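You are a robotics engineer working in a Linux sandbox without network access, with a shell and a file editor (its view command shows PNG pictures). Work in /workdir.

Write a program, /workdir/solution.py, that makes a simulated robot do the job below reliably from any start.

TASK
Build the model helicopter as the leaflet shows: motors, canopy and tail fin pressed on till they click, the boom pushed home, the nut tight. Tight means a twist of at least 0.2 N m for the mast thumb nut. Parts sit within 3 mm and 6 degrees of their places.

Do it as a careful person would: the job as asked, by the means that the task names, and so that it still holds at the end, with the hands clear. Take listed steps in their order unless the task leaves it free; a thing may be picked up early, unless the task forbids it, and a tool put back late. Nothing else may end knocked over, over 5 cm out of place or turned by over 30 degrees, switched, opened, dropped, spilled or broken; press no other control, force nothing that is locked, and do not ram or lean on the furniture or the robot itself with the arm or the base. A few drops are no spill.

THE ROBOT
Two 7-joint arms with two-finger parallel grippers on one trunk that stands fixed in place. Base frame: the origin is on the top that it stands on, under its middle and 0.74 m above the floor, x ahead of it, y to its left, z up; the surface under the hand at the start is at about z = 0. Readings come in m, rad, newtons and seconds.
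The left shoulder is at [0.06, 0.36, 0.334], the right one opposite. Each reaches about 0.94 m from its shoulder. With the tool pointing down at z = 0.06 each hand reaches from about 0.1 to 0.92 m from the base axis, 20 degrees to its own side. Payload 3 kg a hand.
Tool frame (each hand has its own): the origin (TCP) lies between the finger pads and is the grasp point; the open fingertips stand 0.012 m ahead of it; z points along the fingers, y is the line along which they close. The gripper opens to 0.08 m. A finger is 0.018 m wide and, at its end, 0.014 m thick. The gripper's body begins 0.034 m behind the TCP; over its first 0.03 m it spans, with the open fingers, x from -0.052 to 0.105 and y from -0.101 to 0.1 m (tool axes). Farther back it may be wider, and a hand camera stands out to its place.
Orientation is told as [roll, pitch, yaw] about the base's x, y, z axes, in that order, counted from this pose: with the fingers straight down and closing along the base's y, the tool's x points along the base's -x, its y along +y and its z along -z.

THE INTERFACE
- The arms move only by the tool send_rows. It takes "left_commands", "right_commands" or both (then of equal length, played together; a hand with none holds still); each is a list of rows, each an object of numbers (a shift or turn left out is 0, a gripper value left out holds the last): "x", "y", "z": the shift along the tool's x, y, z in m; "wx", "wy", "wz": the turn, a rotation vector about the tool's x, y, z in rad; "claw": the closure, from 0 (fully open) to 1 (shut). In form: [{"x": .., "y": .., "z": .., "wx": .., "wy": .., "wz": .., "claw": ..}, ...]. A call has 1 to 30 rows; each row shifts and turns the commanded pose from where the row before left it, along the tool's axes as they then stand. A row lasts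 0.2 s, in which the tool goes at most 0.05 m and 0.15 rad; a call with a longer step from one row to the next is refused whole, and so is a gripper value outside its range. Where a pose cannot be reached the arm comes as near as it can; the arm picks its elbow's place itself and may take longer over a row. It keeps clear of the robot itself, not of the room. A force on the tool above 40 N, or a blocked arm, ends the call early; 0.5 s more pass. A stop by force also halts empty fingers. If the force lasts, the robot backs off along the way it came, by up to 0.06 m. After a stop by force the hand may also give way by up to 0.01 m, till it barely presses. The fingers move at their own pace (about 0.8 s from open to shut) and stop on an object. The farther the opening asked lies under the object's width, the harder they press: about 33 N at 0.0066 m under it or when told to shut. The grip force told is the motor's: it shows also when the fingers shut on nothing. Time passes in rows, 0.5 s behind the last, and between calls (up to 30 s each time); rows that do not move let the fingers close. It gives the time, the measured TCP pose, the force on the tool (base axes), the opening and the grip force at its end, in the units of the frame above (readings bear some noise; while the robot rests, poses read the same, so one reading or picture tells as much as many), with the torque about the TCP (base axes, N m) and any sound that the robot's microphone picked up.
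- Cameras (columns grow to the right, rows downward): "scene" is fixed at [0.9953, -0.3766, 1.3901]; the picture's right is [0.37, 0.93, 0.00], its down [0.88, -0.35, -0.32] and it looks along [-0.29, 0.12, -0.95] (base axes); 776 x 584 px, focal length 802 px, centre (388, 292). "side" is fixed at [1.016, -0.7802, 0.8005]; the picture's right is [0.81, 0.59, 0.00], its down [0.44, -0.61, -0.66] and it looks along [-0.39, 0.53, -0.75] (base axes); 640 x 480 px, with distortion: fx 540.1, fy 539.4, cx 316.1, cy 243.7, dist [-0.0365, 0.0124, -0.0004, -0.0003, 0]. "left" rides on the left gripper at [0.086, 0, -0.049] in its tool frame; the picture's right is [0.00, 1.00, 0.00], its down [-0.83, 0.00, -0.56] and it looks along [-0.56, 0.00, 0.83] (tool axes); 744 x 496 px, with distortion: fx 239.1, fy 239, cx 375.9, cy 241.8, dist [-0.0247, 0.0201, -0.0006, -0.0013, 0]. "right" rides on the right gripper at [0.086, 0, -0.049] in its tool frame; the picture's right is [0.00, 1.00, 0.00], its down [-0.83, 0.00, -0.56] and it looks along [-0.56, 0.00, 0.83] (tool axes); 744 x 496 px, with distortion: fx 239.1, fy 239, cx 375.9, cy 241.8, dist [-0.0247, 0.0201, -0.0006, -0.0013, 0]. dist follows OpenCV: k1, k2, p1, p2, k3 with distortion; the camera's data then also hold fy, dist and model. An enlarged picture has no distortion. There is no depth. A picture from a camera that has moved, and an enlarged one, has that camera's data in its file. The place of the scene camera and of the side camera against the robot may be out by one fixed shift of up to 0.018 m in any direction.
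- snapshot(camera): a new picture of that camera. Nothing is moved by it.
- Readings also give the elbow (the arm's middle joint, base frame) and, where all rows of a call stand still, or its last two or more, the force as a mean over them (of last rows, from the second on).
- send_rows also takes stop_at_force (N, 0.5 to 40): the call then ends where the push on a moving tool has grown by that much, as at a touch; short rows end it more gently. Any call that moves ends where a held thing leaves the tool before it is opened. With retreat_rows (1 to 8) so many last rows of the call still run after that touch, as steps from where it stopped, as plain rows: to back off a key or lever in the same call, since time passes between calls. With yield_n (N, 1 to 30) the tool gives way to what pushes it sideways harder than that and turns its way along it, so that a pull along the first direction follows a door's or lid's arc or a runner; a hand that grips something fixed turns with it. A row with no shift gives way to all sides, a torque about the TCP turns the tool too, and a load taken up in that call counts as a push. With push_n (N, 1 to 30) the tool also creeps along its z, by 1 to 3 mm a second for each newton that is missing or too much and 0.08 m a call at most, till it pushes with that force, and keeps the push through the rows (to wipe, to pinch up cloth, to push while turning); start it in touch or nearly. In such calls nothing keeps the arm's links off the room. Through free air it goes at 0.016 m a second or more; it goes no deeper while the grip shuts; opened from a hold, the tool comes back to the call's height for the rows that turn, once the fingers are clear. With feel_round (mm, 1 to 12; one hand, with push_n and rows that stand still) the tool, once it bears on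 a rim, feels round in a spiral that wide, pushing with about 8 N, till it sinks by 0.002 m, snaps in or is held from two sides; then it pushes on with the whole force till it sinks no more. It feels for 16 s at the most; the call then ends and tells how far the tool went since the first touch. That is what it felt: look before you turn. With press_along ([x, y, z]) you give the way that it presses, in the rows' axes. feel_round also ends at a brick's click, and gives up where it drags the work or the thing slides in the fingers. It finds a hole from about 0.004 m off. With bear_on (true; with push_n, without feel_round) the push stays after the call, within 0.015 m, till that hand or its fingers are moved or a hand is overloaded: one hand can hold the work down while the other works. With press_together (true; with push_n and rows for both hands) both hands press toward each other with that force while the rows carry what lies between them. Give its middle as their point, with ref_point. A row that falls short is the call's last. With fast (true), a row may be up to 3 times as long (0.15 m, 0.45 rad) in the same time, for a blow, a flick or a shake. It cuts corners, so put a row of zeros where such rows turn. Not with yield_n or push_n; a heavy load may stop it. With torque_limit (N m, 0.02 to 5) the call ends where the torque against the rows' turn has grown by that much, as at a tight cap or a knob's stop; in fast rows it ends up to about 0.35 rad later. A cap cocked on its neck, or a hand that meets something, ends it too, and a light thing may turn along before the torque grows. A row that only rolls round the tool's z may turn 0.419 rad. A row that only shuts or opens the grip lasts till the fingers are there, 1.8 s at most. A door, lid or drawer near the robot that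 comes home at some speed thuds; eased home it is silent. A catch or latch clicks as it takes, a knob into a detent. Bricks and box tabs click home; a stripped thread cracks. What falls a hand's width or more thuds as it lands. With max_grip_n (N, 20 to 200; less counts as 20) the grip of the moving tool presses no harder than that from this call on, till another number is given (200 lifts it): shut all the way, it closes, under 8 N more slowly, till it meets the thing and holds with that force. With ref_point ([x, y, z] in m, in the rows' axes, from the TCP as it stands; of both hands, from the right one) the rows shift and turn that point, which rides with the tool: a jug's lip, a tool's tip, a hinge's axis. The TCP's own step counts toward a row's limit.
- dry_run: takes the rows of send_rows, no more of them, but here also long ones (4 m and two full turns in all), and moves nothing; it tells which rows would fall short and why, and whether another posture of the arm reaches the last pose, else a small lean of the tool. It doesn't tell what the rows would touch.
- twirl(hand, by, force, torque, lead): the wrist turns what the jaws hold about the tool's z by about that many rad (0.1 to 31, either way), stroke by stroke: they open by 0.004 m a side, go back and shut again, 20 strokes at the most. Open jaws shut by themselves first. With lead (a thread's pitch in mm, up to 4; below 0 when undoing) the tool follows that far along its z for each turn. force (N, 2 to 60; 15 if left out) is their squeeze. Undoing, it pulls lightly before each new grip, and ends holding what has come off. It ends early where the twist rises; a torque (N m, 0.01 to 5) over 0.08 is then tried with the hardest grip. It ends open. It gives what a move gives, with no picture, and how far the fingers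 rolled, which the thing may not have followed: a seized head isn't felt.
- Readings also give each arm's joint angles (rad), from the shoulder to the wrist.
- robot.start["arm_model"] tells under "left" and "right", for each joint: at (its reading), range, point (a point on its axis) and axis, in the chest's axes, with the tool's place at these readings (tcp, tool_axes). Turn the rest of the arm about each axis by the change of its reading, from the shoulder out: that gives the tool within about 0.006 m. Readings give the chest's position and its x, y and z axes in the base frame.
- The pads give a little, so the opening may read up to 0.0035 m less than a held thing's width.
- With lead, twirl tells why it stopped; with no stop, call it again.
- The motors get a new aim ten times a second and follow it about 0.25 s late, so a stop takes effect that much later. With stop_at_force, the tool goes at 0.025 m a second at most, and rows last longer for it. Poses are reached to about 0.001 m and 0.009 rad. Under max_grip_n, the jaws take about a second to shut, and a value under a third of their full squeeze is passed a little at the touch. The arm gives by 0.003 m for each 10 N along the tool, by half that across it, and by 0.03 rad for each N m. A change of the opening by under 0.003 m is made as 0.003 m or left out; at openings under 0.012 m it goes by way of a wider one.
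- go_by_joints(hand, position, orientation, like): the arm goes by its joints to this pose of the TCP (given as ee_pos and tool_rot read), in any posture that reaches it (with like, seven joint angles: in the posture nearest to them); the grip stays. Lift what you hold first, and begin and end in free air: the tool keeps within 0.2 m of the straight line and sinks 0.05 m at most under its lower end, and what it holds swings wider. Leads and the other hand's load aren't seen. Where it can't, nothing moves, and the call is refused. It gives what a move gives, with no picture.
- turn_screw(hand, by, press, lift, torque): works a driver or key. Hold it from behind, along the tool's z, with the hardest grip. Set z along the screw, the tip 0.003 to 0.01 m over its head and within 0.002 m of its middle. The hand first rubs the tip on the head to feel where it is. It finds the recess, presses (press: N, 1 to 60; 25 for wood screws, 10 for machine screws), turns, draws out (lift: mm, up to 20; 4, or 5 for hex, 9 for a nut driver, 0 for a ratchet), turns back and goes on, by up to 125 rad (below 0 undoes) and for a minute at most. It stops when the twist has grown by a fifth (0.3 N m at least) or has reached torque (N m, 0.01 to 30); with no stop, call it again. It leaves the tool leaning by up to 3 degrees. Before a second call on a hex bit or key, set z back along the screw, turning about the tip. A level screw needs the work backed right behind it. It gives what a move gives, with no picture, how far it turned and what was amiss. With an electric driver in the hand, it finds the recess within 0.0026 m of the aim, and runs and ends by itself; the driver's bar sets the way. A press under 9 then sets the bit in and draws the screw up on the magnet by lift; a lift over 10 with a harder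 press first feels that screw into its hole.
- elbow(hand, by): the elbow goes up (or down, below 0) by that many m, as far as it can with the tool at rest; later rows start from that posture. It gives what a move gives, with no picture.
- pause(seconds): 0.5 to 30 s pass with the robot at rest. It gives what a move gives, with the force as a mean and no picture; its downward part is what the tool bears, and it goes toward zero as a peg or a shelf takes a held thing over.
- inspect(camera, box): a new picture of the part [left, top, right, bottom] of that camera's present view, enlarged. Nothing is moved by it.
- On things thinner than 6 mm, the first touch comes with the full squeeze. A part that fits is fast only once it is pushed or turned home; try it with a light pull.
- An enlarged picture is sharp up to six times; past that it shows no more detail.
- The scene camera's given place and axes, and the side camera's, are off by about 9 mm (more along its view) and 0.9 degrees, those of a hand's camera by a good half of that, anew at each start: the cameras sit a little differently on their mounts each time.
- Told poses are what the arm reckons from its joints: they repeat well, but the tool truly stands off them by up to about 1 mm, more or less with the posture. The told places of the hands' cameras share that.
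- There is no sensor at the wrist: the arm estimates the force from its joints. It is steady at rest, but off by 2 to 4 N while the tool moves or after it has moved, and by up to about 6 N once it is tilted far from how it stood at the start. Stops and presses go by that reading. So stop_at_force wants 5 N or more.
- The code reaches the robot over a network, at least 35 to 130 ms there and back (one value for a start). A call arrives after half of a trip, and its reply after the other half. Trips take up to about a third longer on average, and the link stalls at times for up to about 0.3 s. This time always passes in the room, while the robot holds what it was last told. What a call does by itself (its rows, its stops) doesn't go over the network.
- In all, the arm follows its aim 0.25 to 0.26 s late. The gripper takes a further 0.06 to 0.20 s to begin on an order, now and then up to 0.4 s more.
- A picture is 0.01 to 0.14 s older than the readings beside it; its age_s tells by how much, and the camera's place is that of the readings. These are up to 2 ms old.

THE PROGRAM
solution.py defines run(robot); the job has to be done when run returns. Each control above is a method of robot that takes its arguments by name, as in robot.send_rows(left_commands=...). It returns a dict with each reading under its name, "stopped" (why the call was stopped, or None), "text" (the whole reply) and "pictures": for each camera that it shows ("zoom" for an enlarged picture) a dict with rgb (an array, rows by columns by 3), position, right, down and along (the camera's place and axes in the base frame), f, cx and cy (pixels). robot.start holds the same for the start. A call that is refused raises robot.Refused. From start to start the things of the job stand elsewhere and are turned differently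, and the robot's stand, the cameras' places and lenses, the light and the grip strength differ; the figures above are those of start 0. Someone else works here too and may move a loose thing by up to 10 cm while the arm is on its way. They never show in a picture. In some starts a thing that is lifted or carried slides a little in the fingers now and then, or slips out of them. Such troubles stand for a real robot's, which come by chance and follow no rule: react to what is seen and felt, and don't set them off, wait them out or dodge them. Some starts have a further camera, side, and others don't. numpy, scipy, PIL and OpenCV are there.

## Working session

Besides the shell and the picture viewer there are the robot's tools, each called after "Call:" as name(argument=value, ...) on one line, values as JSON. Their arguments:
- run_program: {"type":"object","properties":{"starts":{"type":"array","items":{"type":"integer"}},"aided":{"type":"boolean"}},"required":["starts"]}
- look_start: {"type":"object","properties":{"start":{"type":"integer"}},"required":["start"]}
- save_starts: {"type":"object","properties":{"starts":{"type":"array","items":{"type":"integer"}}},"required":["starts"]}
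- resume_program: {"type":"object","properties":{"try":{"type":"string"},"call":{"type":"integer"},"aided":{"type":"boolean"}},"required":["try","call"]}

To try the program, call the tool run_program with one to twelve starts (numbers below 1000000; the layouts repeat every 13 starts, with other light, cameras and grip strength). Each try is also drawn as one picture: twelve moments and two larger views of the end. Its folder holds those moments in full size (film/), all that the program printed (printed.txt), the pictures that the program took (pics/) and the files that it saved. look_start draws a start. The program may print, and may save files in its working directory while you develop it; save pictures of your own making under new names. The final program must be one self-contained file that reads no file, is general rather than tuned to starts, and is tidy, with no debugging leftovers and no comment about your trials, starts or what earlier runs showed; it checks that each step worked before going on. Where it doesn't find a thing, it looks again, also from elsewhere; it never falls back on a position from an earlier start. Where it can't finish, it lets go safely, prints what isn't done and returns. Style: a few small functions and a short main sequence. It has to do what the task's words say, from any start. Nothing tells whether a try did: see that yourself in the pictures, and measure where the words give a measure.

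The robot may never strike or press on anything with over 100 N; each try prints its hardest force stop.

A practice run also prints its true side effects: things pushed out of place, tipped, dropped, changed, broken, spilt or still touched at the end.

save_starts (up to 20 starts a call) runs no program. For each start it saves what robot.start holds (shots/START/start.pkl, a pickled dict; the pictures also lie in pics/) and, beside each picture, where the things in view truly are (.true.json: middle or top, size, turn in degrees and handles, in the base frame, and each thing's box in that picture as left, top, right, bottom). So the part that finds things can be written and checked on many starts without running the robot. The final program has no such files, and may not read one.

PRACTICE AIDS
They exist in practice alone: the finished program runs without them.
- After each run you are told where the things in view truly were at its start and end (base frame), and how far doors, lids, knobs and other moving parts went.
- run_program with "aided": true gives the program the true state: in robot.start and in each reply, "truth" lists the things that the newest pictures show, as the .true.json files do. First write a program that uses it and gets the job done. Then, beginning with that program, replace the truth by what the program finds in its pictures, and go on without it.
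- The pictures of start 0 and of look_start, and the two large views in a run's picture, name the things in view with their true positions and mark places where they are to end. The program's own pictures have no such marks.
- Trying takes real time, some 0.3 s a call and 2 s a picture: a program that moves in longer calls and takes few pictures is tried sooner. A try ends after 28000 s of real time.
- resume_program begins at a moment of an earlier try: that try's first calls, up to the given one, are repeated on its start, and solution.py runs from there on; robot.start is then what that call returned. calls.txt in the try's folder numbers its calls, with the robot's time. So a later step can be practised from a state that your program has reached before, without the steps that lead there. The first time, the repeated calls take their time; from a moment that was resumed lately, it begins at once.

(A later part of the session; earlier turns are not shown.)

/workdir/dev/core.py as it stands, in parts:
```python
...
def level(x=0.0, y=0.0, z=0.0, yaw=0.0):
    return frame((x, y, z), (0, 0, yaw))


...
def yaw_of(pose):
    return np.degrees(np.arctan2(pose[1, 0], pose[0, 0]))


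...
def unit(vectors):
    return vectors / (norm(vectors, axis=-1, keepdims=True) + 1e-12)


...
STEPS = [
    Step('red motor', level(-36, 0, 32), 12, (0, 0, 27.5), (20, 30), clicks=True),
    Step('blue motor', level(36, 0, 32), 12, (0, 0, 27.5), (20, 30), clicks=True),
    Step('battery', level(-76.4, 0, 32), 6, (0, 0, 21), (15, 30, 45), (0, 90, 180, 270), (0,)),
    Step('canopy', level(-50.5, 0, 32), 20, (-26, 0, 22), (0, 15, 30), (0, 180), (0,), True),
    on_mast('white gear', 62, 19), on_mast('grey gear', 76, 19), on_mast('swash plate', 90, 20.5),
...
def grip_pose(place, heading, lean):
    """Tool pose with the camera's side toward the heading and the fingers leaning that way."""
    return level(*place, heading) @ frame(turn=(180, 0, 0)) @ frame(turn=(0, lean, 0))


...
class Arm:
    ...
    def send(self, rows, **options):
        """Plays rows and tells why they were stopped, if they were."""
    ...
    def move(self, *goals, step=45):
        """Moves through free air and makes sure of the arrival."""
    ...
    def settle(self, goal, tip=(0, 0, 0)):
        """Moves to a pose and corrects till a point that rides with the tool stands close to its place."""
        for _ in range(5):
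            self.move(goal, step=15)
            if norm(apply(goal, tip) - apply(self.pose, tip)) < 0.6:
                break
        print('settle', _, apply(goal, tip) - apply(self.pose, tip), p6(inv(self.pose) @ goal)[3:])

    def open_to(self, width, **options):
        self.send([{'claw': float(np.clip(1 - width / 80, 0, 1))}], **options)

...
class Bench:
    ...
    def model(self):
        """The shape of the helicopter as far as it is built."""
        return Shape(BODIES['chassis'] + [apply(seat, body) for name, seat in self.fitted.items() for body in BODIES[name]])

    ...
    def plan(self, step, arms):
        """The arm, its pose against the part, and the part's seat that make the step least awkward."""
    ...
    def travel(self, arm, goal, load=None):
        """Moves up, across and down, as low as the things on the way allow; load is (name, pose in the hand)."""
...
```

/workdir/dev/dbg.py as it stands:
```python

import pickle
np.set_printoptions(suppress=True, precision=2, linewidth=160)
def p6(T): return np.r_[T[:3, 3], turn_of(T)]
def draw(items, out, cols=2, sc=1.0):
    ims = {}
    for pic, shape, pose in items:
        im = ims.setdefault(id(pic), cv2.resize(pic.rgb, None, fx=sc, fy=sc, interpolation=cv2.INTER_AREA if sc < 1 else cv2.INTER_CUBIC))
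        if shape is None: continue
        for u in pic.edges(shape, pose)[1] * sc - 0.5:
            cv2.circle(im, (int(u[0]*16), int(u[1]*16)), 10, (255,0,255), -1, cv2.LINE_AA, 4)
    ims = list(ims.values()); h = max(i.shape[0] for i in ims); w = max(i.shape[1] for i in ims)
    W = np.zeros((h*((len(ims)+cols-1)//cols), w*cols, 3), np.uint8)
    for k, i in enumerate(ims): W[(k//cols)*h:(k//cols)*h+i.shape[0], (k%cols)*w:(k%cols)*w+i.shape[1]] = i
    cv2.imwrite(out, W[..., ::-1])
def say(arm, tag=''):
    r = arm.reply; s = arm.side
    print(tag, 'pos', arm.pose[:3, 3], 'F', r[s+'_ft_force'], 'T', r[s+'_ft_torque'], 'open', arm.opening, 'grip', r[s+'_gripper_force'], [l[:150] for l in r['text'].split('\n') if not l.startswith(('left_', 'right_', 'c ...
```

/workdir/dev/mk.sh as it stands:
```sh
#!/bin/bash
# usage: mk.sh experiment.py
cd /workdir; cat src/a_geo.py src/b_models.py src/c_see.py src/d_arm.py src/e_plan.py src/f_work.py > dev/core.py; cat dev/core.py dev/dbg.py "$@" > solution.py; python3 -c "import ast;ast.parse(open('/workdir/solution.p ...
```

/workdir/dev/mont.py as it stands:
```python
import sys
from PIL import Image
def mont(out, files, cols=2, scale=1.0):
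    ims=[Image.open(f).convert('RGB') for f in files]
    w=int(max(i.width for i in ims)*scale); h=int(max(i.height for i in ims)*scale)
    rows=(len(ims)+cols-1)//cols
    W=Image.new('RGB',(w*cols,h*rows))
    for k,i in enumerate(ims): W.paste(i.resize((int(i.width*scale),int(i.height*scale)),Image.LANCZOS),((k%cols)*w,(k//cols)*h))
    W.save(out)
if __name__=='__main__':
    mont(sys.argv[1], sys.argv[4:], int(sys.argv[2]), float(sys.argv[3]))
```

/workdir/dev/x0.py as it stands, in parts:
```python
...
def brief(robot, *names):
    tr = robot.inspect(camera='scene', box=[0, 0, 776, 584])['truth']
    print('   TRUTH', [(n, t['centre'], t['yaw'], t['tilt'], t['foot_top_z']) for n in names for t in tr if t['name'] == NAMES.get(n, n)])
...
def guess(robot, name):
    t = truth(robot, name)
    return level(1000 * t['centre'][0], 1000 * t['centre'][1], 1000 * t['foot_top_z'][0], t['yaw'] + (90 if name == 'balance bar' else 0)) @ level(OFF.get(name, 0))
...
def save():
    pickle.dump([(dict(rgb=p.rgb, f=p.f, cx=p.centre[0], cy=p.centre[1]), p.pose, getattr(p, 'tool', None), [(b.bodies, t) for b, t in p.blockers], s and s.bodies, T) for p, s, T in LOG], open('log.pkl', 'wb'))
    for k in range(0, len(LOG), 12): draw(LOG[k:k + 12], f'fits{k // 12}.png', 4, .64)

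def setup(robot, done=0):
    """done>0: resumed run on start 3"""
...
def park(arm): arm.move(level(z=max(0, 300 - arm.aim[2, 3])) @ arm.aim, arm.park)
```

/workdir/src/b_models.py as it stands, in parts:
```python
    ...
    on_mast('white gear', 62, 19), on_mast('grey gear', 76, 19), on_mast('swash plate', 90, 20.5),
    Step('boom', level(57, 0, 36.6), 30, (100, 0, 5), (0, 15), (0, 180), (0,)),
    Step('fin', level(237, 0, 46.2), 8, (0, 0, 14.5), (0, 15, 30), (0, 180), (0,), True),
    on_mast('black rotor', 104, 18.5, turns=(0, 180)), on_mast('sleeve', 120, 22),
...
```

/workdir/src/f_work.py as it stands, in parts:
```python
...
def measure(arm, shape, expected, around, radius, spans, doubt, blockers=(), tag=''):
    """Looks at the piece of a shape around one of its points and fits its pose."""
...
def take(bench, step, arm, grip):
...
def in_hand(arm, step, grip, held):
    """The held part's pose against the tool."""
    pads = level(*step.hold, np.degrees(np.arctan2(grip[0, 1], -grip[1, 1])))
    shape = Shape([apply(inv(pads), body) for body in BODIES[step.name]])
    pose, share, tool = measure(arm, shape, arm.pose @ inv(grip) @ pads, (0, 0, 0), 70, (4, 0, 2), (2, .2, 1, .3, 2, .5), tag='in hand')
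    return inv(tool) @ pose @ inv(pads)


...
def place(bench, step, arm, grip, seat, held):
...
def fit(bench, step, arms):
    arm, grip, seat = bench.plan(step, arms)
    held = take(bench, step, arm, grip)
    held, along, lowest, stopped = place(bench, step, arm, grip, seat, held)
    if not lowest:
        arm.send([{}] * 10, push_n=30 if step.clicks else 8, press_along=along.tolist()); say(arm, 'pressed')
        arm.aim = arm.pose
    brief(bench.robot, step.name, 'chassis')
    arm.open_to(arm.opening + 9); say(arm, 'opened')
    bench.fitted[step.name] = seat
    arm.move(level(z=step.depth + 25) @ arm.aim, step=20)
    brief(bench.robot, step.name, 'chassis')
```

View /workdir/runs/012_start3/fits0.png

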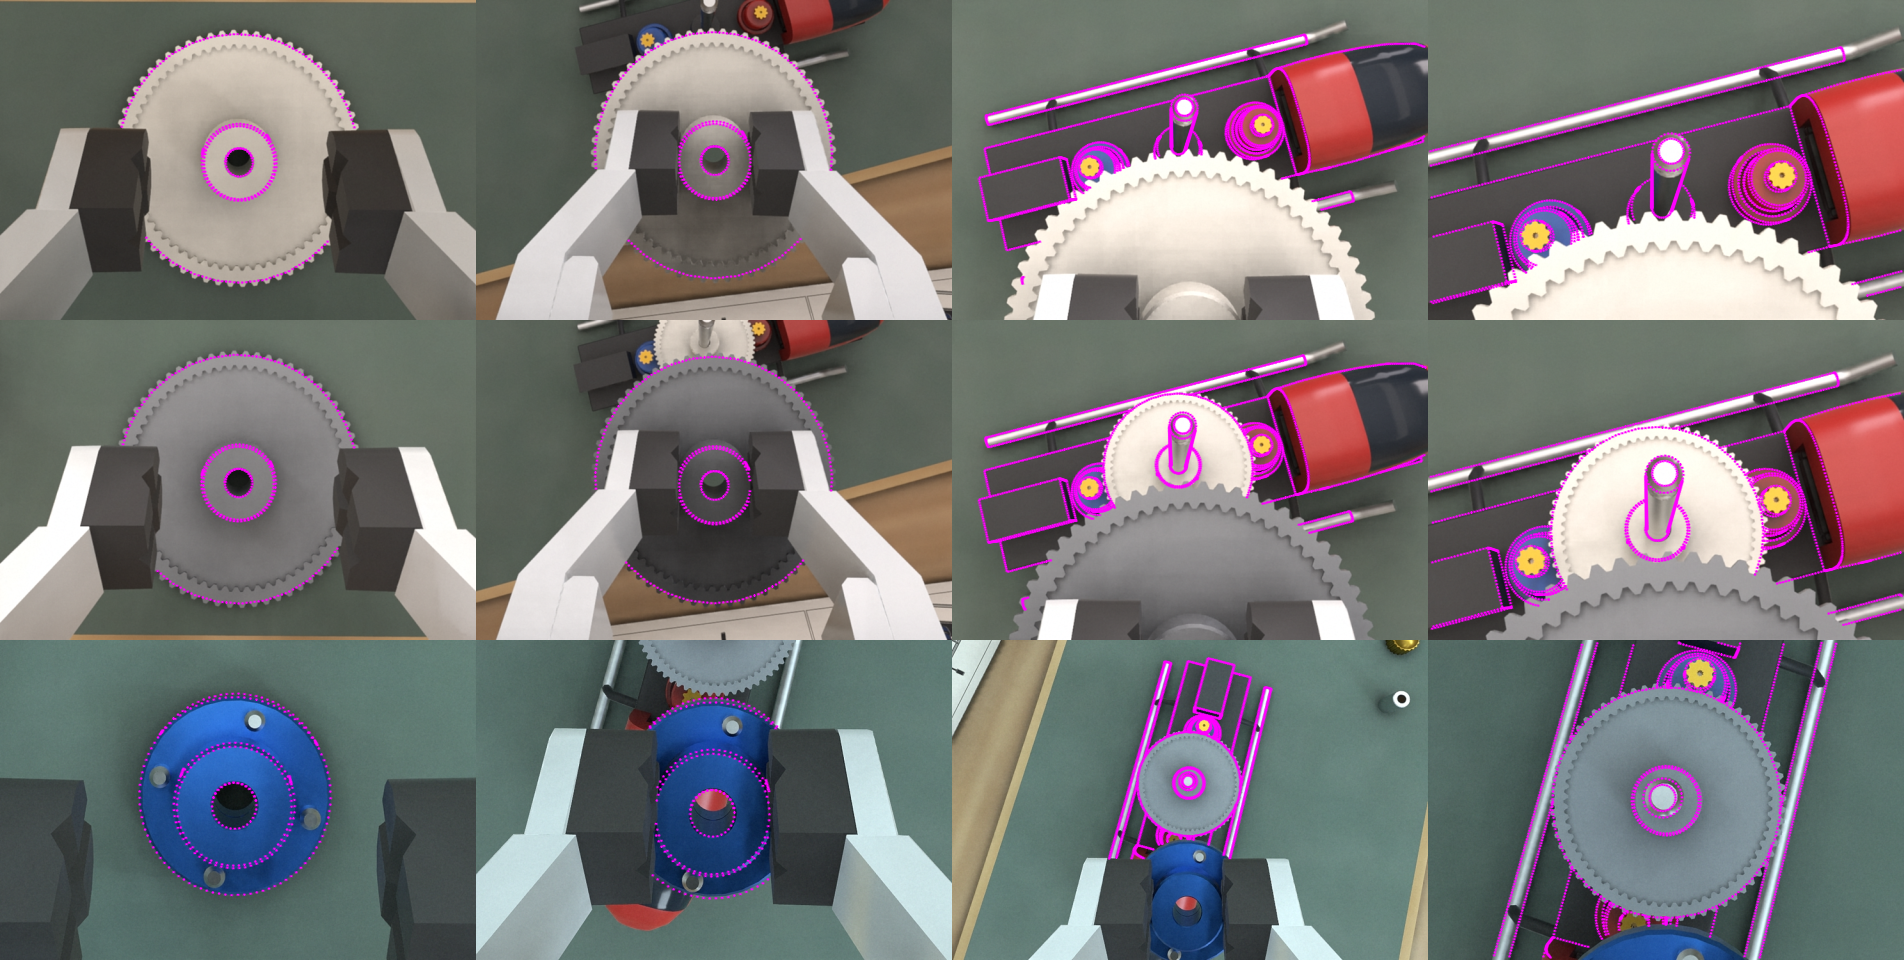

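```bash
cd /workdir
cat > dev/x6.py <<'EOF'
def steady(b, arm, force=25):
    grip = b.loose['chassis'] @ STEPS[3].seat @ grip_pose((-24, 0, 22), 0, 42)
    arm.open_to(70)
    b.travel(arm, level(z=50) @ grip)
    ch, share, _ = measure(arm, b.model(), b.loose['chassis'], (0, 0, 30), 130, (8, 8, 0), (3, 3, 1, .2, .2, 2), (), 'chassis')
    b.loose['chassis'] = level(*ch[:3, 3], yaw_of(ch))
    grip = b.loose['chassis'] @ STEPS[3].seat @ grip_pose((-24, 0, 22), 0, 42)
    arm.settle(grip); arm.open_to(0); say(arm, 'steady')
    out = unit((grip[:3, 3] - arm.shoulder) * (1, 1, 0))
    arm.send([{}] * 8, push_n=force, press_along=(grip[:3, :3].T @ unit(np.array((0, 0, -1)) - .18 * out)).tolist(), bear_on=True); say(arm, 'bear')
    brief(b.robot, 'chassis', 'canopy')
def run(robot):
    b, L, R = setup(robot, 7)
    try:
        st = STEPS[7]
        arm, grip, seat = b.plan(st, [L])
        held = take(b, st, arm, grip); brief(robot, 'boom')
        steady(b, R)
        held, along, lowest, stopped = place(b, st, arm, grip, seat, held)
        brief(robot, 'boom', 'chassis')
        arm.send([{}] * 10, push_n=30, press_along=along.tolist()); say(arm, 'pressed'); R.reply = arm.reply; say(R, 'right')
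        brief(robot, 'boom', 'chassis', 'canopy')
    except Trouble as t:
        print('TROUBLE', t)
    save()
EOF
sed -i "s/(0, 0, 0), 70, (4, 0, 2)/(0, 0, 0), 200 if step.name == 'boom' else 70, (4, 0, 2)/" src/f_work.py
dev/mk.sh dev/x0.py dev/x6.py
```

```text
(no output)
```

Call:
resume_program(try="runs/012_start3", call=184, aided=true)

```text
start 3: the program ran to its end; ended at 280 s after 30 calls; force stops 0; side effects: kh canopy is still touched; kh boom is still touched; picture: runs/013_start3/film.png
truly, at the start (base frame, m): helicopter chassis middle [0.56, -0.211, 0.104], turned 90.0 degrees; flight battery middle [0.48, -0.365, 0.019], turned 94.0 degrees; white main gear middle [0.505, 0.202, 0.016], turned 90.0 degrees; grey main gear middle [0.608, 0.202, 0.016], turned 90.0 degrees; swash plate middle [0.7, -0.16, 0.016], turned 90.0 degrees; mast sleeve middle [0.7, -0.1, 0.022], turned 90.0 degrees; black rotor middle [0.59, -0.558, 0.017], turned -180.0 degrees; yellow rotor middle [0.59, -0.498, 0.017], turned -180.0 degrees; balance bar middle [0.57, -0.442, 0.016], turned 90.0 degrees; tail boom middle [0.705, 0.125, 0.03], turned 90.0 degrees; red motor middle [0.7, -0.28, 0.026], turned 90.0 degrees; blue motor middle [0.7, -0.225, 0.033], turned 90.0 degrees; helicopter canopy middle [0.69, -0.368, 0.031], turned 90.0 degrees; mast thumb nut middle [0.7, -0.045, 0.019], turned 90.0 degrees; tail fin middle [0.625, 0.111, 0.03], turned 90.0 degrees; helicopter project board middle [0.59, -0.17, 0.011], turned 90.0 degrees
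truly, at the end (base frame, m): helicopter chassis middle [0.565, -0.219, 0.104], turned 89.0 degrees; white main gear middle [0.566, -0.208, 0.078], turned -17.0 degrees; grey main gear middle [0.566, -0.208, 0.092], turned 163.0 degrees; swash plate middle [0.566, -0.208, 0.105], turned 90.0 degrees; mast sleeve middle [0.7, -0.1, 0.022], turned 90.0 degrees; black rotor middle [0.59, -0.558, 0.017], turned -180.0 degrees; yellow rotor middle [0.59, -0.498, 0.017], turned -180.0 degrees; balance bar middle [0.57, -0.442, 0.016], turned 90.0 degrees; tail boom middle [0.567, -0.058, 0.055], turned 90.0 degrees; red motor middle [0.565, -0.244, 0.059], turned 121.0 degrees; blue motor middle [0.566, -0.172, 0.065], turned -136.0 degrees; helicopter canopy middle [0.564, -0.301, 0.063], turned 90.0 degrees; mast thumb nut middle [0.7, -0.045, 0.019], turned 90.0 degrees; tail fin middle [0.625, 0.111, 0.03], turned 90.0 degrees; helicopter project board middle [0.59, -0.17, 0.011], turned 90.0 degrees; helicopter leaflet middle [0.264, -0.252, 0.133], turned 82.0 degrees
PLAN boom left cost 2.65 take 90 give 90 lean 0
travel 60
MISS None 3.7336309405188604
measure boom share 0.84 diff [ 0.37 -0.64  0.63 -0.02  0.01  0.15] at [705.64  30.37  21.63]
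settle 0 [-0.21  0.17  0.13] [-0.11  0.    0.01]
closed 9.8 pos [705.5 130.3  26.4] F [-0.2, -0.8, -2.7] T [0.02, -0.02, 0.05] open 9.0 grip 42.9 []
   TRUTH [('boom', [0.706, 0.126, 0.06], 90.0, 0, [0.051, 0.069])]
travel 60
measure chassis share 0.73 diff [-0.55  1.31  0.43  0.09  0.24  0.23] at [ 561.69 -202.55    9.43]
settle 0 [ 0.39 -0.05  0.03] [ 0.12 -0.11 -0.01]
steady pos [ 561.7 -276.9   64.8] F [0.3, -1.1, 1.1] T [0.2, -0.06, -0.01] open 46.5 grip 42.3 []
bear pos [ 561.9 -277.    64.7] F [-1.8, 0.4, 24.7] T [0.1, 0.15, 0.0] open 46.800000000000004 grip 43.0 []
   TRUTH [('chassis', [0.563, -0.213, 0.104], 90.0, 0, [0.009, 0.198]), ('canopy', [0.563, -0.295, 0.063], 90.0, 0, [0.041, 0.084])]
travel 60
measure in hand share 0.78 diff [-0.21 -0.49  0.24 -0.05  0.81 -0.01] at [586.19  -5.21  76.44]
measure chassis share 0.40 diff [ 1.72 -1.82  0.87  0.08  0.05  0.06] at [ 563.5  -200.83   10.29]
measure entry share 0.61 diff [-0.08 -0.02 -0.   -0.    0.    0.  ] at [ 563.53 -200.91   10.29]
settle 1 [ 0.12 -0.06  0.22] [-0.27 -0.16 -0.17]
seat [562.87 -43.64  51.53]
entry pos [562.8 -18.   51.9] F [-0.5, 0.3, -2.6] T [-0.06, 0.09, 0.23] open 9.0 grip 43.3 ["stopped in row 12 (left hand): the force on the tool changed by as much as was asked; the commanded pose now lies on the row's line, as far along as t"]
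feel pos [563.4 -47.9  51.9] F [-0.1, 0.7, -3.8] T [0.11, -0.04, -0.05] open 9.0 grip 42.7 ['the left tool went since the first touch: [0.0, -0.0294, 0.0002]', 'stopped in row 10 (left hand): it sank and bears again, or is held from two sides; the commanded pose is now the measured one']
   TRUTH [('boom', [0.563, -0.053, 0.056], 90.0, 0, [0.046, 0.065]), ('chassis', [0.563, -0.214, 0.104], 90.0, 0, [0.009, 0.198])]
pressed pos [566.8 -53.5  51. ] F [-1.2, 27.7, -0.8] T [-0.26, 0.0, -0.02] open 9.0 grip 43.0 []
right pos [ 563.5 -283.5   64.5] F [-0.9, -8.5, 26.7] T [0.02, 0.28, -0.18] open 46.5 grip 42.7 []
   TRUTH [('boom', [0.567, -0.058, 0.055], 90.0, 0, [0.046, 0.064]), ('chassis', [0.565, -0.219, 0.104], 89.0, 0, [0.009, 0.198]), ('canopy', [0.564, -0.301, 0.063], 90.0, 0, [0.041, 0.084])]
```

View /workdir/runs/013_start3/fits0.png

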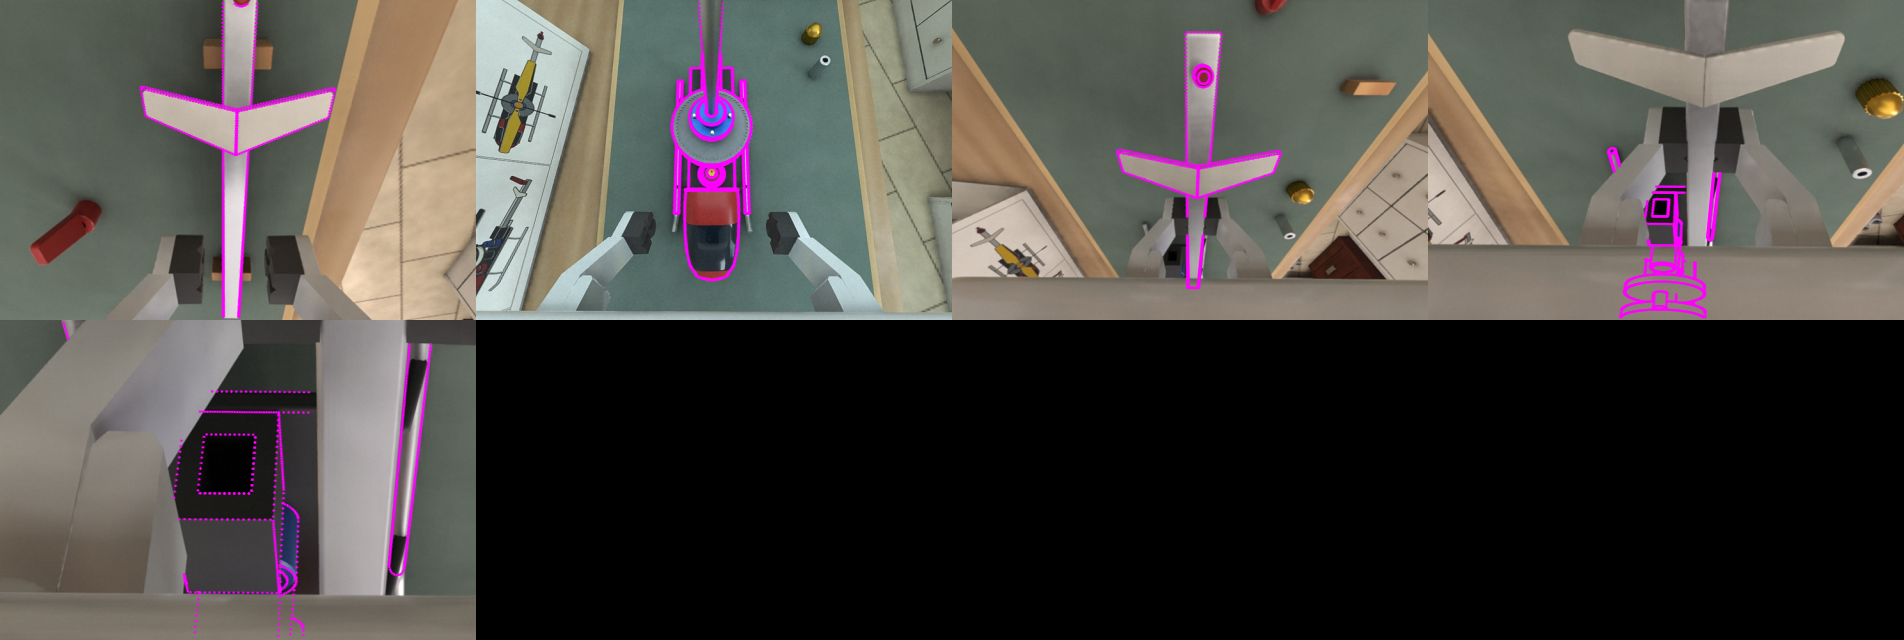

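```bash
cd /workdir; tail -1 runs/013_start3/calls.txt; sed -i "s/Step('boom', level(57, 0, 36.6), 30/Step('boom', level(55, 0, 36.6), 32/; s/Step('fin', level(237, 0, 46.2)/Step('fin', level(235, 0, 46.2)/" src/b_models.py
cat > dev/x7.py <<'EOF'
def run(robot):
    b, L, R = setup(robot, 8)
    try:
        L.open_to(22); say(L, 'opened'); R.reply = L.reply; say(R, 'right')
        L.move(level(z=40) @ L.aim); R.reply = L.reply; say(R, 'right')
        b.loose['chassis'] = guess(robot, 'chassis')
        st = STEPS[8]
        arm, grip, seat = b.plan(st._replace(leans=(20,)), [L])
        held = take(b, st, arm, grip); brief(robot, 'fin')
        held, along, lowest, stopped = place(b, st, arm, grip, seat, held)
        brief(robot, 'fin', 'boom', 'chassis')
        for f in (8, 14, 20, 26, 30):
            arm.send([{}] * 6, push_n=f, press_along=along.tolist()); say(arm, 'pressed'); R.reply = arm.reply; say(R, 'right')
            brief(robot, 'fin', 'boom', 'chassis')
            if 'snap' in arm.reply['text']: break
        L.aim = L.pose; L.open_to(24); say(L, 'opened'); L.move(level(z=60) @ L.aim)
        R.reply = L.reply; R.aim = R.pose; R.open_to(60); say(R, 'opened'); R.move(level(z=60) @ R.aim)
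        brief(robot, 'fin', 'boom', 'chassis')
        park(L)
    except Trouble as t:
        print('TROUBLE', t)
    save()
EOF
dev/mk.sh dev/x0.py dev/x7.py
```

```text
214 279.8 s inspect
```

Call:
resume_program(try="runs/013_start3", call=214, aided=true)

```text
start 3: the program ran to its end; ended at 315 s after 39 calls; force stops 1, the hardest at 80 N; side effects: none; picture: runs/014_start3/film.png
truly, at the start (base frame, m): helicopter chassis middle [0.56, -0.211, 0.104], turned 90.0 degrees; flight battery middle [0.48, -0.365, 0.019], turned 94.0 degrees; white main gear middle [0.505, 0.202, 0.016], turned 90.0 degrees; grey main gear middle [0.608, 0.202, 0.016], turned 90.0 degrees; swash plate middle [0.7, -0.16, 0.016], turned 90.0 degrees; mast sleeve middle [0.7, -0.1, 0.022], turned 90.0 degrees; black rotor middle [0.59, -0.558, 0.017], turned -180.0 degrees; yellow rotor middle [0.59, -0.498, 0.017], turned -180.0 degrees; balance bar middle [0.57, -0.442, 0.016], turned 90.0 degrees; tail boom middle [0.705, 0.125, 0.03], turned 90.0 degrees; red motor middle [0.7, -0.28, 0.026], turned 90.0 degrees; blue motor middle [0.7, -0.225, 0.033], turned 90.0 degrees; helicopter canopy middle [0.69, -0.368, 0.031], turned 90.0 degrees; mast thumb nut middle [0.7, -0.045, 0.019], turned 90.0 degrees; tail fin middle [0.625, 0.111, 0.03], turned 90.0 degrees; helicopter project board middle [0.59, -0.17, 0.011], turned 90.0 degrees
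truly, at the end (base frame, m): helicopter chassis middle [0.565, -0.216, 0.104], turned 90.0 degrees; white main gear middle [0.565, -0.205, 0.078], turned -17.0 degrees; grey main gear middle [0.565, -0.205, 0.092], turned 163.0 degrees; swash plate middle [0.565, -0.205, 0.106], turned 90.0 degrees; mast sleeve middle [0.7, -0.1, 0.022], turned 90.0 degrees; black rotor middle [0.59, -0.558, 0.017], turned -180.0 degrees; yellow rotor middle [0.59, -0.498, 0.017], turned -180.0 degrees; balance bar middle [0.57, -0.442, 0.016], turned 90.0 degrees; tail boom middle [0.566, -0.055, 0.053], turned 90.0 degrees; red motor middle [0.565, -0.241, 0.059], turned 121.0 degrees; blue motor middle [0.565, -0.169, 0.065], turned -136.0 degrees; helicopter canopy middle [0.565, -0.298, 0.063], turned 90.0 degrees; mast thumb nut middle [0.7, -0.045, 0.019], turned 90.0 degrees; tail fin middle [0.567, 0.037, 0.074], turned 88.0 degrees; helicopter project board middle [0.59, -0.17, 0.011], turned 90.0 degrees; helicopter leaflet middle [0.264, -0.252, 0.133], turned 82.0 degrees
in', [0.626, 0.111, 0.061], 88.0, 0, [0.04, 0.082])]
travel 60
measure in hand share 0.47 diff [-0.87 -0.54  0.43 -0.21  0.76 -0.06] at [569.53  -3.58 102.82]
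measure chassis share 0.44 diff [ 2.08 -0.79  0.5  -0.02  0.15  1.  ] at [ 566.01 -205.94    9.5 ]
measure entry share 0.48 diff [ 0.69  0.19  0.   -0.    0.    0.  ] at [ 565.82 -205.25    9.5 ]
settle 0 [ 0.31 -0.15  0.46] [ 0.22  0.06 -0.09]
seat [565.95  30.54  70.06]
entry pos [566.4  30.4  72.1] F [-0.2, 0.7, -1.8] T [-0.22, -0.01, 0.22] open 13.0 grip 42.4 []
   TRUTH [('fin', [0.566, 0.036, 0.078], 88.0, 0, [0.057, 0.099]), ('boom', [0.566, -0.055, 0.054], 90.0, 1, [0.043, 0.064]), ('chassis', [0.565, -0.217, 0.104], 90.0, 0, [0.009, 0.198])]
pressed pos [567.7  30.2  65.5] F [0.0, 2.1, 7.8] T [-0.07, 0.21, 0.12] open 13.0 grip 43.2 []
right pos [ 563.8 -280.9   64.4] F [0.5, -3.3, 26.1] T [-0.07, 0.12, 0.04] open 46.5 grip 42.7 []
   TRUTH [('fin', [0.568, 0.036, 0.072], 88.0, 0, [0.051, 0.093]), ('boom', [0.567, -0.055, 0.052], 89.0, 2, [0.039, 0.065]), ('chassis', [0.565, -0.217, 0.104], 90.0, 0, [0.009, 0.198])]
pressed pos [568.3  29.9  64.6] F [-0.4, 4.1, 14.1] T [0.03, 0.02, 0.1] open 13.0 grip 43.2 []
right pos [ 563.8 -280.9   64.4] F [0.8, -3.2, 25.9] T [-0.07, 0.12, 0.06] open 46.5 grip 42.8 []
   TRUTH [('fin', [0.569, 0.036, 0.071], 88.0, 0, [0.05, 0.092]), ('boom', [0.567, -0.055, 0.051], 89.0, 3, [0.038, 0.065]), ('chassis', [0.565, -0.216, 0.104], 90.0, 0, [0.009, 0.198])]
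pressed pos [569.   30.2  62.7] F [-0.7, 5.7, 19.4] T [-0.07, -0.06, -0.01] open 13.0 grip 43.3 ['heard: snap']
right pos [ 563.8 -280.9   64.5] F [0.6, -3.3, 25.8] T [-0.06, 0.1, 0.04] open 46.5 grip 42.8 ['heard: snap']
   TRUTH [('fin', [0.569, 0.036, 0.069], 87.0, 1, [0.047, 0.09]), ('boom', [0.567, -0.055, 0.051], 89.0, 3, [0.037, 0.065]), ('chassis', [0.565, -0.216, 0.104], 90.0, 0, [0.009, 0.198])]
opened pos [566.   29.8  51.4] F [-0.5, -0.8, -1.1] T [0.01, 0.09, 0.04] open 23.900000000000002 grip 0.1 []
MISS None 11.15885298765062
opened pos [ 559.6 -278.6   56. ] F [-0.9, 0.5, 1.5] T [-0.09, -0.1, 0.04] open 59.5 grip 0.1 ['stops so far: 1, the hardest at 80 N', 'stopped in row 1 (right hand): the force on the tool passed its limit at 80 N (the readings are from after the stop); the commanded pose is now the me']
   TRUTH [('fin', [0.567, 0.037, 0.074], 88.0, 1, [0.053, 0.095]), ('boom', [0.566, -0.055, 0.053], 90.0, 1, [0.043, 0.064]), ('chassis', [0.565, -0.216, 0.104], 90.0, 0, [0.009, 0.198])]
```

```bash
cd /workdir; cut -c1-250 runs/014_start3/printed.txt | head -12; tail -3 runs/014_start3/printed.txt | cut -c1-600; tail -9 runs/014_start3/calls.txt
```

```text
opened pos [563.3 -65.9  52.1] F [-0.3, -0.9, -1.9] T [0.14, 0.05, 0.18] open 22.0 grip 0.1 []
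right pos [ 563.8 -283.6   64.6] F [2.9, -9.3, 21.8] T [0.4, 0.31, -0.35] open 46.5 grip 42.7 []
MISS None 11.963695081370142
right pos [ 563.9 -283.3   64.6] F [0.5, -6.6, 28.3] T [-0.35, 0.19, 0.11] open 46.5 grip 42.6 []
PLAN fin left cost 1.88 take 90 give 89 lean 20
travel 90
measure fin share 0.74 diff [ 0.03 -0.61  1.04  0.03  0.01  0.33] at [625.61 105.03  10.04]
settle 4 [-0.49 -0.57 -0.56] [-0.17 -0.51 -0.32]
closed 14.0 pos [625.9 105.6  24. ] F [-0.5, 0.0, -2.2] T [0.18, 0.26, 0.13] open 13.0 grip 43.1 []
   TRUTH [('fin', [0.626, 0.111, 0.061], 88.0, 0, [0.04, 0.082])]
travel 60
measure in hand share 0.47 diff [-0.87 -0.54  0.43 -0.21  0.76 -0.06] at [569.53  -3.58 102.82]
MISS None 11.15885298765062
opened pos [ 559.6 -278.6   56. ] F [-0.9, 0.5, 1.5] T [-0.09, -0.1, 0.04] open 59.5 grip 0.1 ['stops so far: 1, the hardest at 80 N', 'stopped in row 1 (right hand): the force on the tool passed its limit at 80 N (the readings are from after the stop); the commanded pose is now the me']
   TRUTH [('fin', [0.567, 0.037, 0.074], 88.0, 1, [0.053, 0.095]), ('boom', [0.566, -0.055, 0.053], 90.0, 1, [0.043, 0.064]), ('chassis', [0.565, -0.216, 0.104], 90.0, 0, [0.009, 0.198])]
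245 306.2 s send_rows
246 306.3 s inspect
247 307.4 s send_rows
248 308.4 s send_rows
249 309.2 s send_rows
250 310.1 s send_rows
251 311.1 s send_rows
252 311.2 s inspect
253 315.3 s send_rows
```

View /workdir/runs/014_start3/fits0.png

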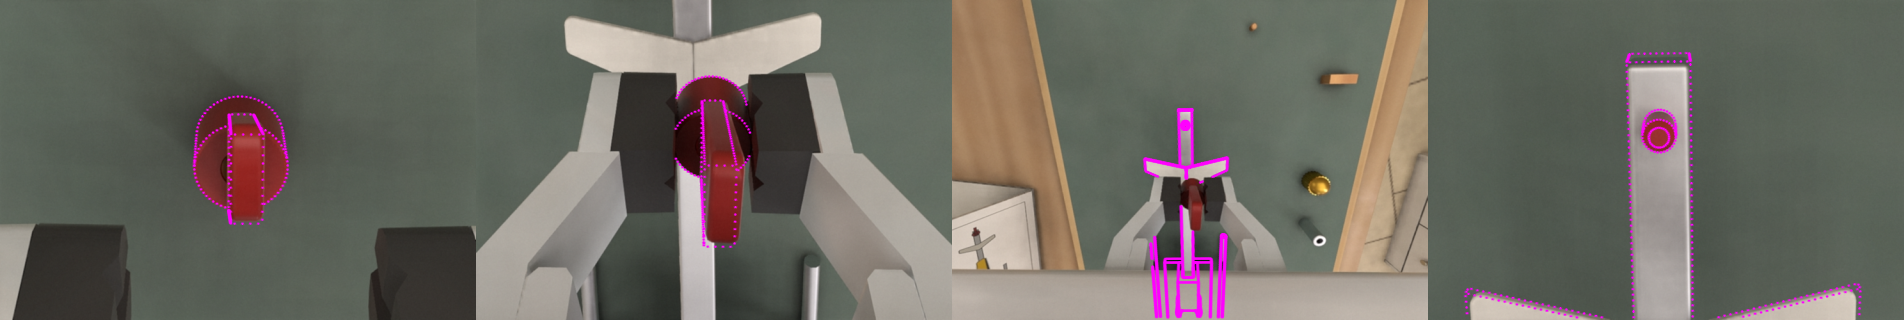

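```bash
cd /workdir
python3 - <<'EOF'
s=open('/workdir/src/f_work.py').read()
s=s.replace("""        arm.aim = arm.pose
""","""        arm.send([{}] * 6, push_n=1, press_along=along.tolist()); say(arm, 'unloaded')
        arm.aim = arm.pose
""").replace("(2, .2, 1, .3, 2, .5)","(2, .2, 1, .3, 2, 2)")
open('/workdir/src/f_work.py','w').write(s)
EOF
cat > dev/x8.py <<'EOF'
def run(robot):
    b, L, R = setup(robot, 9)
    try:
        for st in STEPS[9:13]:
            print('=====', st.name); fit(b, st, [R])
        brief(robot, 'black rotor', 'yellow rotor', 'balance bar', 'sleeve')
        st = STEPS[13]
        arm, grip, seat = b.plan(st, [R])
        held = take(b, st, arm, grip); brief(robot, 'nut')
        st = st._replace(seat=level(z=187), depth=2)
        held, along, lowest, stopped = place(b, st, arm, grip, level(z=11) @ seat, held)
        brief(robot, 'nut', 'chassis')
    except Trouble as t:
        print('TROUBLE', t)
    save()
EOF
dev/mk.sh dev/x0.py dev/x8.py
```

```text
(no output)
```

Call:
resume_program(try="runs/014_start3", call=253, aided=true)

```text
start 3: the program ran to its end; ended at 455 s after 119 calls; force stops 1, the hardest at 80 N; side effects: kh nut is still touched; picture: runs/015_start3/film.png
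truly, at the start (base frame, m): helicopter chassis middle [0.56, -0.211, 0.104], turned 90.0 degrees; flight battery middle [0.48, -0.365, 0.019], turned 94.0 degrees; white main gear middle [0.505, 0.202, 0.016], turned 90.0 degrees; grey main gear middle [0.608, 0.202, 0.016], turned 90.0 degrees; swash plate middle [0.7, -0.16, 0.016], turned 90.0 degrees; mast sleeve middle [0.7, -0.1, 0.022], turned 90.0 degrees; black rotor middle [0.59, -0.558, 0.017], turned -180.0 degrees; yellow rotor middle [0.59, -0.498, 0.017], turned -180.0 degrees; balance bar middle [0.57, -0.442, 0.016], turned 90.0 degrees; tail boom middle [0.705, 0.125, 0.03], turned 90.0 degrees; red motor middle [0.7, -0.28, 0.026], turned 90.0 degrees; blue motor middle [0.7, -0.225, 0.033], turned 90.0 degrees; helicopter canopy middle [0.69, -0.368, 0.031], turned 90.0 degrees; mast thumb nut middle [0.7, -0.045, 0.019], turned 90.0 degrees; tail fin middle [0.625, 0.111, 0.03], turned 90.0 degrees; helicopter project board middle [0.59, -0.17, 0.011], turned 90.0 degrees
truly, at the end (base frame, m): helicopter chassis middle [0.567, -0.217, 0.104], turned 90.0 degrees; white main gear middle [0.567, -0.206, 0.078], turned -16.0 degrees; grey main gear middle [0.567, -0.206, 0.092], turned 164.0 degrees; swash plate middle [0.567, -0.206, 0.105], turned 90.0 degrees; mast sleeve middle [0.567, -0.206, 0.141], turned 89.0 degrees; black rotor middle [0.567, -0.206, 0.12], turned -90.0 degrees; yellow rotor middle [0.567, -0.206, 0.162], turned -90.0 degrees; balance bar middle [0.566, -0.206, 0.177], turned 87.0 degrees; tail boom middle [0.568, -0.055, 0.053], turned 89.0 degrees; red motor middle [0.567, -0.242, 0.059], turned 122.0 degrees; blue motor middle [0.566, -0.17, 0.065], turned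 -136.0 degrees; helicopter canopy middle [0.567, -0.299, 0.063], turned 90.0 degrees; mast thumb nut middle [0.566, -0.206, 0.209], turned 90.0 degrees; tail fin middle [0.569, 0.036, 0.074], turned 88.0 degrees; helicopter project board middle [0.59, -0.17, 0.011], turned 90.0 degrees; helicopter leaflet middle [0.264, -0.252, 0.133], turned 82.0 degrees
.63 -205.66    8.31]
measure entry share 0.46 diff [ 0.08 -0.14 -0.03  0.    0.    0.  ] at [ 565.76 -205.59    8.28]
settle 0 [-0.28 -0.14  0.15] [ 0.06 -0.07 -0.05]
seat [ 565.93 -206.12  188.35]
entry pos [ 566.2 -205.9  207.2] F [-0.2, -0.4, 0.7] T [-0.04, -0.02, -0.01] open 14.9 grip 43.1 ['stops so far: 1, the hardest at 80 N']
slide pos [ 565.9 -205.9  190.7] F [1.2, 1.3, 3.1] T [0.01, -0.12, 0.07] open 14.9 grip 43.3 ['stops so far: 1, the hardest at 80 N']
pressed pos [ 566.1 -206.   190.6] F [-0.6, 0.6, 7.3] T [-0.01, -0.09, 0.06] open 14.9 grip 43.1 ['stops so far: 1, the hardest at 80 N']
unloaded pos [ 566.1 -206.   190.7] F [0.4, -0.2, 2.1] T [0.02, -0.14, 0.12] open 14.9 grip 42.5 ['stops so far: 1, the hardest at 80 N']
   TRUTH [('balance bar', [0.567, -0.206, 0.177], 87.0, 1, [0.17, 0.185]), ('chassis', [0.567, -0.217, 0.104], 90.0, 0, [0.009, 0.198])]
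opened pos [ 566.  -206.1  190.5] F [0.0, -0.5, 0.4] T [0.01, -0.18, 0.09] open 23.900000000000002 grip 0.1 ['stops so far: 1, the hardest at 80 N']
   TRUTH [('balance bar', [0.566, -0.206, 0.177], 87.0, 0, [0.17, 0.184]), ('chassis', [0.567, -0.217, 0.104], 90.0, 0, [0.009, 0.198])]
   TRUTH [('black rotor', [0.567, -0.206, 0.12], -90.0, 0, [0.112, 0.128]), ('yellow rotor', [0.567, -0.206, 0.162], -90.0, 0, [0.154, 0.17]), ('balance bar', [0.566, -0.206, 0.177], 87.0, 0, [0.17, 0.184]), ('sleeve', [0.567, -0.206, 0.141], 89.0, 0, [0.128, 0.154])]
PLAN nut right cost 2.63 take 195 give 195 lean 0
travel 130
measure nut share 0.63 diff [ 0.17  0.45 -0.78  0.01  0.01 -0.22] at [699.55 -44.83   8.22]
settle 0 [-0.15  0.07  0.32] [-0.17  0.17 -0.23]
closed 22.0 pos [699.4 -45.6  21.1] F [-0.3, 1.3, -1.1] T [-0.23, -0.09, -0.12] open 20.8 grip 43.3 ['stops so far: 1, the hardest at 80 N']
   TRUTH [('nut', [0.701, -0.045, 0.049], 90.0, 0, [0.039, 0.059])]
travel 130
measure in hand share 0.55 diff [-1.82  0.06 -0.33 -0.03 -0.75 -0.03] at [ 596.58 -198.68  234.98]
measure chassis share 0.62 diff [-0.13 -0.23  0.66 -0.02 -0.01 -0.12] at [ 565.99 -205.72    8.94]
measure entry share 0.40 diff [-0.06  0.12 -0.01 -0.   -0.   -0.  ] at [ 565.88 -205.78    8.93]
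settle 0 [-0.29 -0.1   0.31] [-0.06 -0.13 -0.06]
seat [ 564.48 -206.13  209.7 ]
entry pos [ 564.8 -205.9  211.9] F [0.6, -0.3, 2.1] T [0.02, -0.09, 0.03] open 20.5 grip 42.8 ['stops so far: 1, the hardest at 80 N']
   TRUTH [('nut', [0.566, -0.206, 0.209], 90.0, 1, [0.199, 0.219]), ('chassis', [0.567, -0.217, 0.104], 90.0, 0, [0.009, 0.198])]
```

```bash
cd /workdir; sed "s/'stops so far: 1, the hardest at 80 N'//" runs/015_start3/printed.txt | cut -c1-200 | head -62; tail -1 runs/015_start3/calls.txt
```

```text
===== black rotor
PLAN black rotor right cost 3.67 take 45 give 135 lean 42
travel 60
measure black rotor share 0.71 diff [-0.   -0.79 -1.09  0.01 -0.02  0.01] at [ 590.   -557.21    7.91]
settle 4 [ 0.3  -0.41  0.51] [ 0.23  0.12 -0.  ]
closed 18.0 pos [ 589.7 -556.9   26. ] F [1.4, -0.5, 0.1] T [-0.02, -0.13, 0.09] open 16.7 grip 42.9 []
travel 60
measure in hand share 0.60 diff [ 0.26 -0.07 -1.97  0.09  2.76  0.3 ] at [ 584.77 -227.35  240.63]
measure chassis share 0.75 diff [-0.47  0.66 -0.45  0.11  0.06 -0.16] at [ 564.34 -205.47    8.55]
measure entry share 0.64 diff [ 0.08 -0.17 -0.02  0.01  0.    0.  ] at [ 564.5  -205.39    8.53]
settle 4 [ 0.34 -0.47 -0.19] [-0.01  0.08 -0.07]
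seat [ 564.74 -205.62  133.11]
entry pos [ 565.7 -205.6  210.3] F [0.9, 0.2, 0.0] T [-0.16, -0.08, 0.15] open 16.7 grip 43.4 []
slide pos [ 565.4 -205.6  135.2] F [-0.5, -2.2, 1.0] T [0.17, -0.24, -0.07] open 16.7 grip 43.8 []
pressed pos [ 565.9 -205.4  132.4] F [-3.0, -2.1, 9.7] T [0.07, -0.16, 0.0] open 16.7 grip 42.5 []
unloaded pos [ 565.4 -205.8  133.1] F [0.3, -1.9, 0.9] T [0.13, -0.24, -0.09] open 16.7 grip 43.4 []
   TRUTH [('black rotor', [0.566, -0.205, 0.122], -90.0, 1, [0.112, 0.132]), ('chassis', [0.565, -0.216, 0.104], 90.0, 0, [0.009, 0.198])]
opened pos [ 565.4 -205.8  133.1] F [1.0, -1.6, 1.1] T [0.13, -0.23, -0.07] open 25.7 grip 0.0 []
   TRUTH [('black rotor', [0.566, -0.205, 0.121], -90.0, 0, [0.113, 0.129]), ('chassis', [0.565, -0.216, 0.104], 90.0, 0, [0.009, 0.198])]
===== sleeve
PLAN sleeve right cost 4.12 take 105 give 105 lean 42
travel 180
measure sleeve share 0.90 diff [ 0.62  0.69 -0.28  0.02  0.04 -0.06] at [699.31 -99.38   8.72]
settle 1 [-0.29  0.22 -0.38] [ 0.04 -0.11 -0.04]
closed 13.0 pos [699.7 -99.4  30.4] F [0.1, -1.0, -0.1] T [0.05, -0.05, 0.06] open 12.1 grip 43.1 []
travel 230
measure in hand share 0.86 diff [ 0.17 -0.48  0.17  0.03  0.4  -0.06] at [ 572.32 -233.71  244.17]
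measure chassis share 0.68 diff [-0.32 -0.23  0.1   0.15  0.12  0.13] at [ 564.73 -205.71    8.63]
measure entry share 0.47 diff [ 0.24 -0.12 -0.02  0.    0.    0.  ] at [ 564.85 -205.47    8.61]
settle 0 [-0.1  -0.02 -0.43] [-0.01 -0.21  0.19]
seat [ 564.91 -205.44  150.47]
entry pos [ 565.2 -204.6  211.7] F [0.6, -0.8, -0.3] T [0.09, 0.02, 0.0] open 12.1 grip 43.3 []
slide pos [ 565.1 -205.3  152.2] F [-0.1, -1.6, 0.0] T [0.15, -0.17, 0.03] open 12.1 grip 43.0 []
pressed pos [ 566.  -205.5  149.8] F [-2.6, -1.3, 8.3] T [0.05, -0.17, 0.04] open 12.1 grip 42.9 []
unloaded pos [ 565.7 -205.5  149.8] F [-0.2, -1.0, 0.6] T [0.12, -0.21, -0.06] open 12.1 grip 42.9 []
   TRUTH [('sleeve', [0.566, -0.206, 0.142], 90.0, 0, [0.129, 0.155]), ('chassis', [0.566, -0.216, 0.104], 90.0, 0, [0.009, 0.198])]
opened pos [ 565.7 -205.5  149.8] F [0.0, -1.2, 0.4] T [0.14, -0.19, -0.04] open 21.1 grip 0.0 []
   TRUTH [('sleeve', [0.566, -0.206, 0.141], 91.0, 0, [0.128, 0.154]), ('chassis', [0.566, -0.216, 0.104], 90.0, 0, [0.009, 0.198])]
===== yellow rotor
PLAN yellow rotor right cost 1.83 take 45 give 135 lean 42
travel 60
measure yellow rotor share 0.71 diff [-0.21 -0.93 -0.08  0.   -0.03  0.09] at [ 590.21 -497.07    8.92]
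settle 3 [-0.09  0.23 -0.48] [-0.14  0.23  0.03]
closed 18.0 pos [ 590.3 -497.3   27.8] F [-0.2, -0.5, -0.5] T [0.15, -0.22, 0.1] open 16.7 grip 42.8 []
travel 60
measure in hand share 0.75 diff [ 0.11 -0.08 -0.23  0.02 -0.35 -0.27] at [ 585.28 -226.96  242.57]
measure chassis share 0.72 diff [-0.05 -0.85 -0.04  0.07  0.12  0.17] at [ 565.7  -205.52    8.57]
measure entry share 0.52 diff [ 0.28 -0.2  -0.    0.    0.    0.  ] at [ 565.89 -205.24    8.57]
settle 0 [ 0.08 -0.02 -0.46] [-0.05 -0.31 -0.11]
seat [ 565.98 -205.18  173.34]
entry pos [ 565.6 -205.3  208.8] F [0.8, 0.0, 0.8] T [0.02, -0.11, -0.01] open 16.7 grip 42.5 []
slide pos [ 565.4 -205.4  176. ] F [-0.5, 0.0, 0.7] T [-0.11, -0.31, -0.12] open 16.7 grip 43.3 []
pressed pos [ 566.3 -204.9  172.9] F [-2.9, -0.1, 9.2] T [-0.2, -0.05, -0.03] open 16.7 grip 42.6 []
unloaded pos [ 566.2 -204.9  173.2] F [-0.3, 0.4, 0.5] T [-0.15, -0.21, -0.08] open 16.7 grip 43.1 []
   TRUTH [('yellow rotor', [0.567, -0.205, 0.163], -90.0, 0, [0.154, 0.171]), ('chassis', [0.567, -0.216, 0.104], 90.0, 0, [0.009, 0.198])]
opened pos [ 566.2 -204.9  173.2] F [-0.3, 0.3, 0.5] T [-0.12, -0.19, -0.09] open 25.7 grip 0.0 []
   TRUTH [('yellow rotor', [0.567, -0.205, 0.162], -90.0, 0, [0.154, 0.17]), ('chassis', [0.567, -0.216, 0.104], 90.0, 0, [0.009, 0.198])]
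===== balance bar
PLAN balance bar right cost 0.95 take 90 give 90 lean 42
travel 60
measure balance bar share 0.69 diff [ 0.08 -0.7  -0.17  0.02 -0.    0.08] at [ 569.92 -441.3     8.83]
settle 0 [ 0.12 -0.   -0.07] [-0.13 -0.28  0.01]
372 455.4 s inspect
```

```bash
cd /workdir; python3 dev/mont.py m.png 1 1 runs/015_start3/fits0.png runs/015_start3/fits1.png; python3 -c "
from PIL import Image
i=Image.open('/workdir/m.png'); i.crop((0,0,i.width,1600)).save('/workdir/m.png')"
```

```text
(no output)
```

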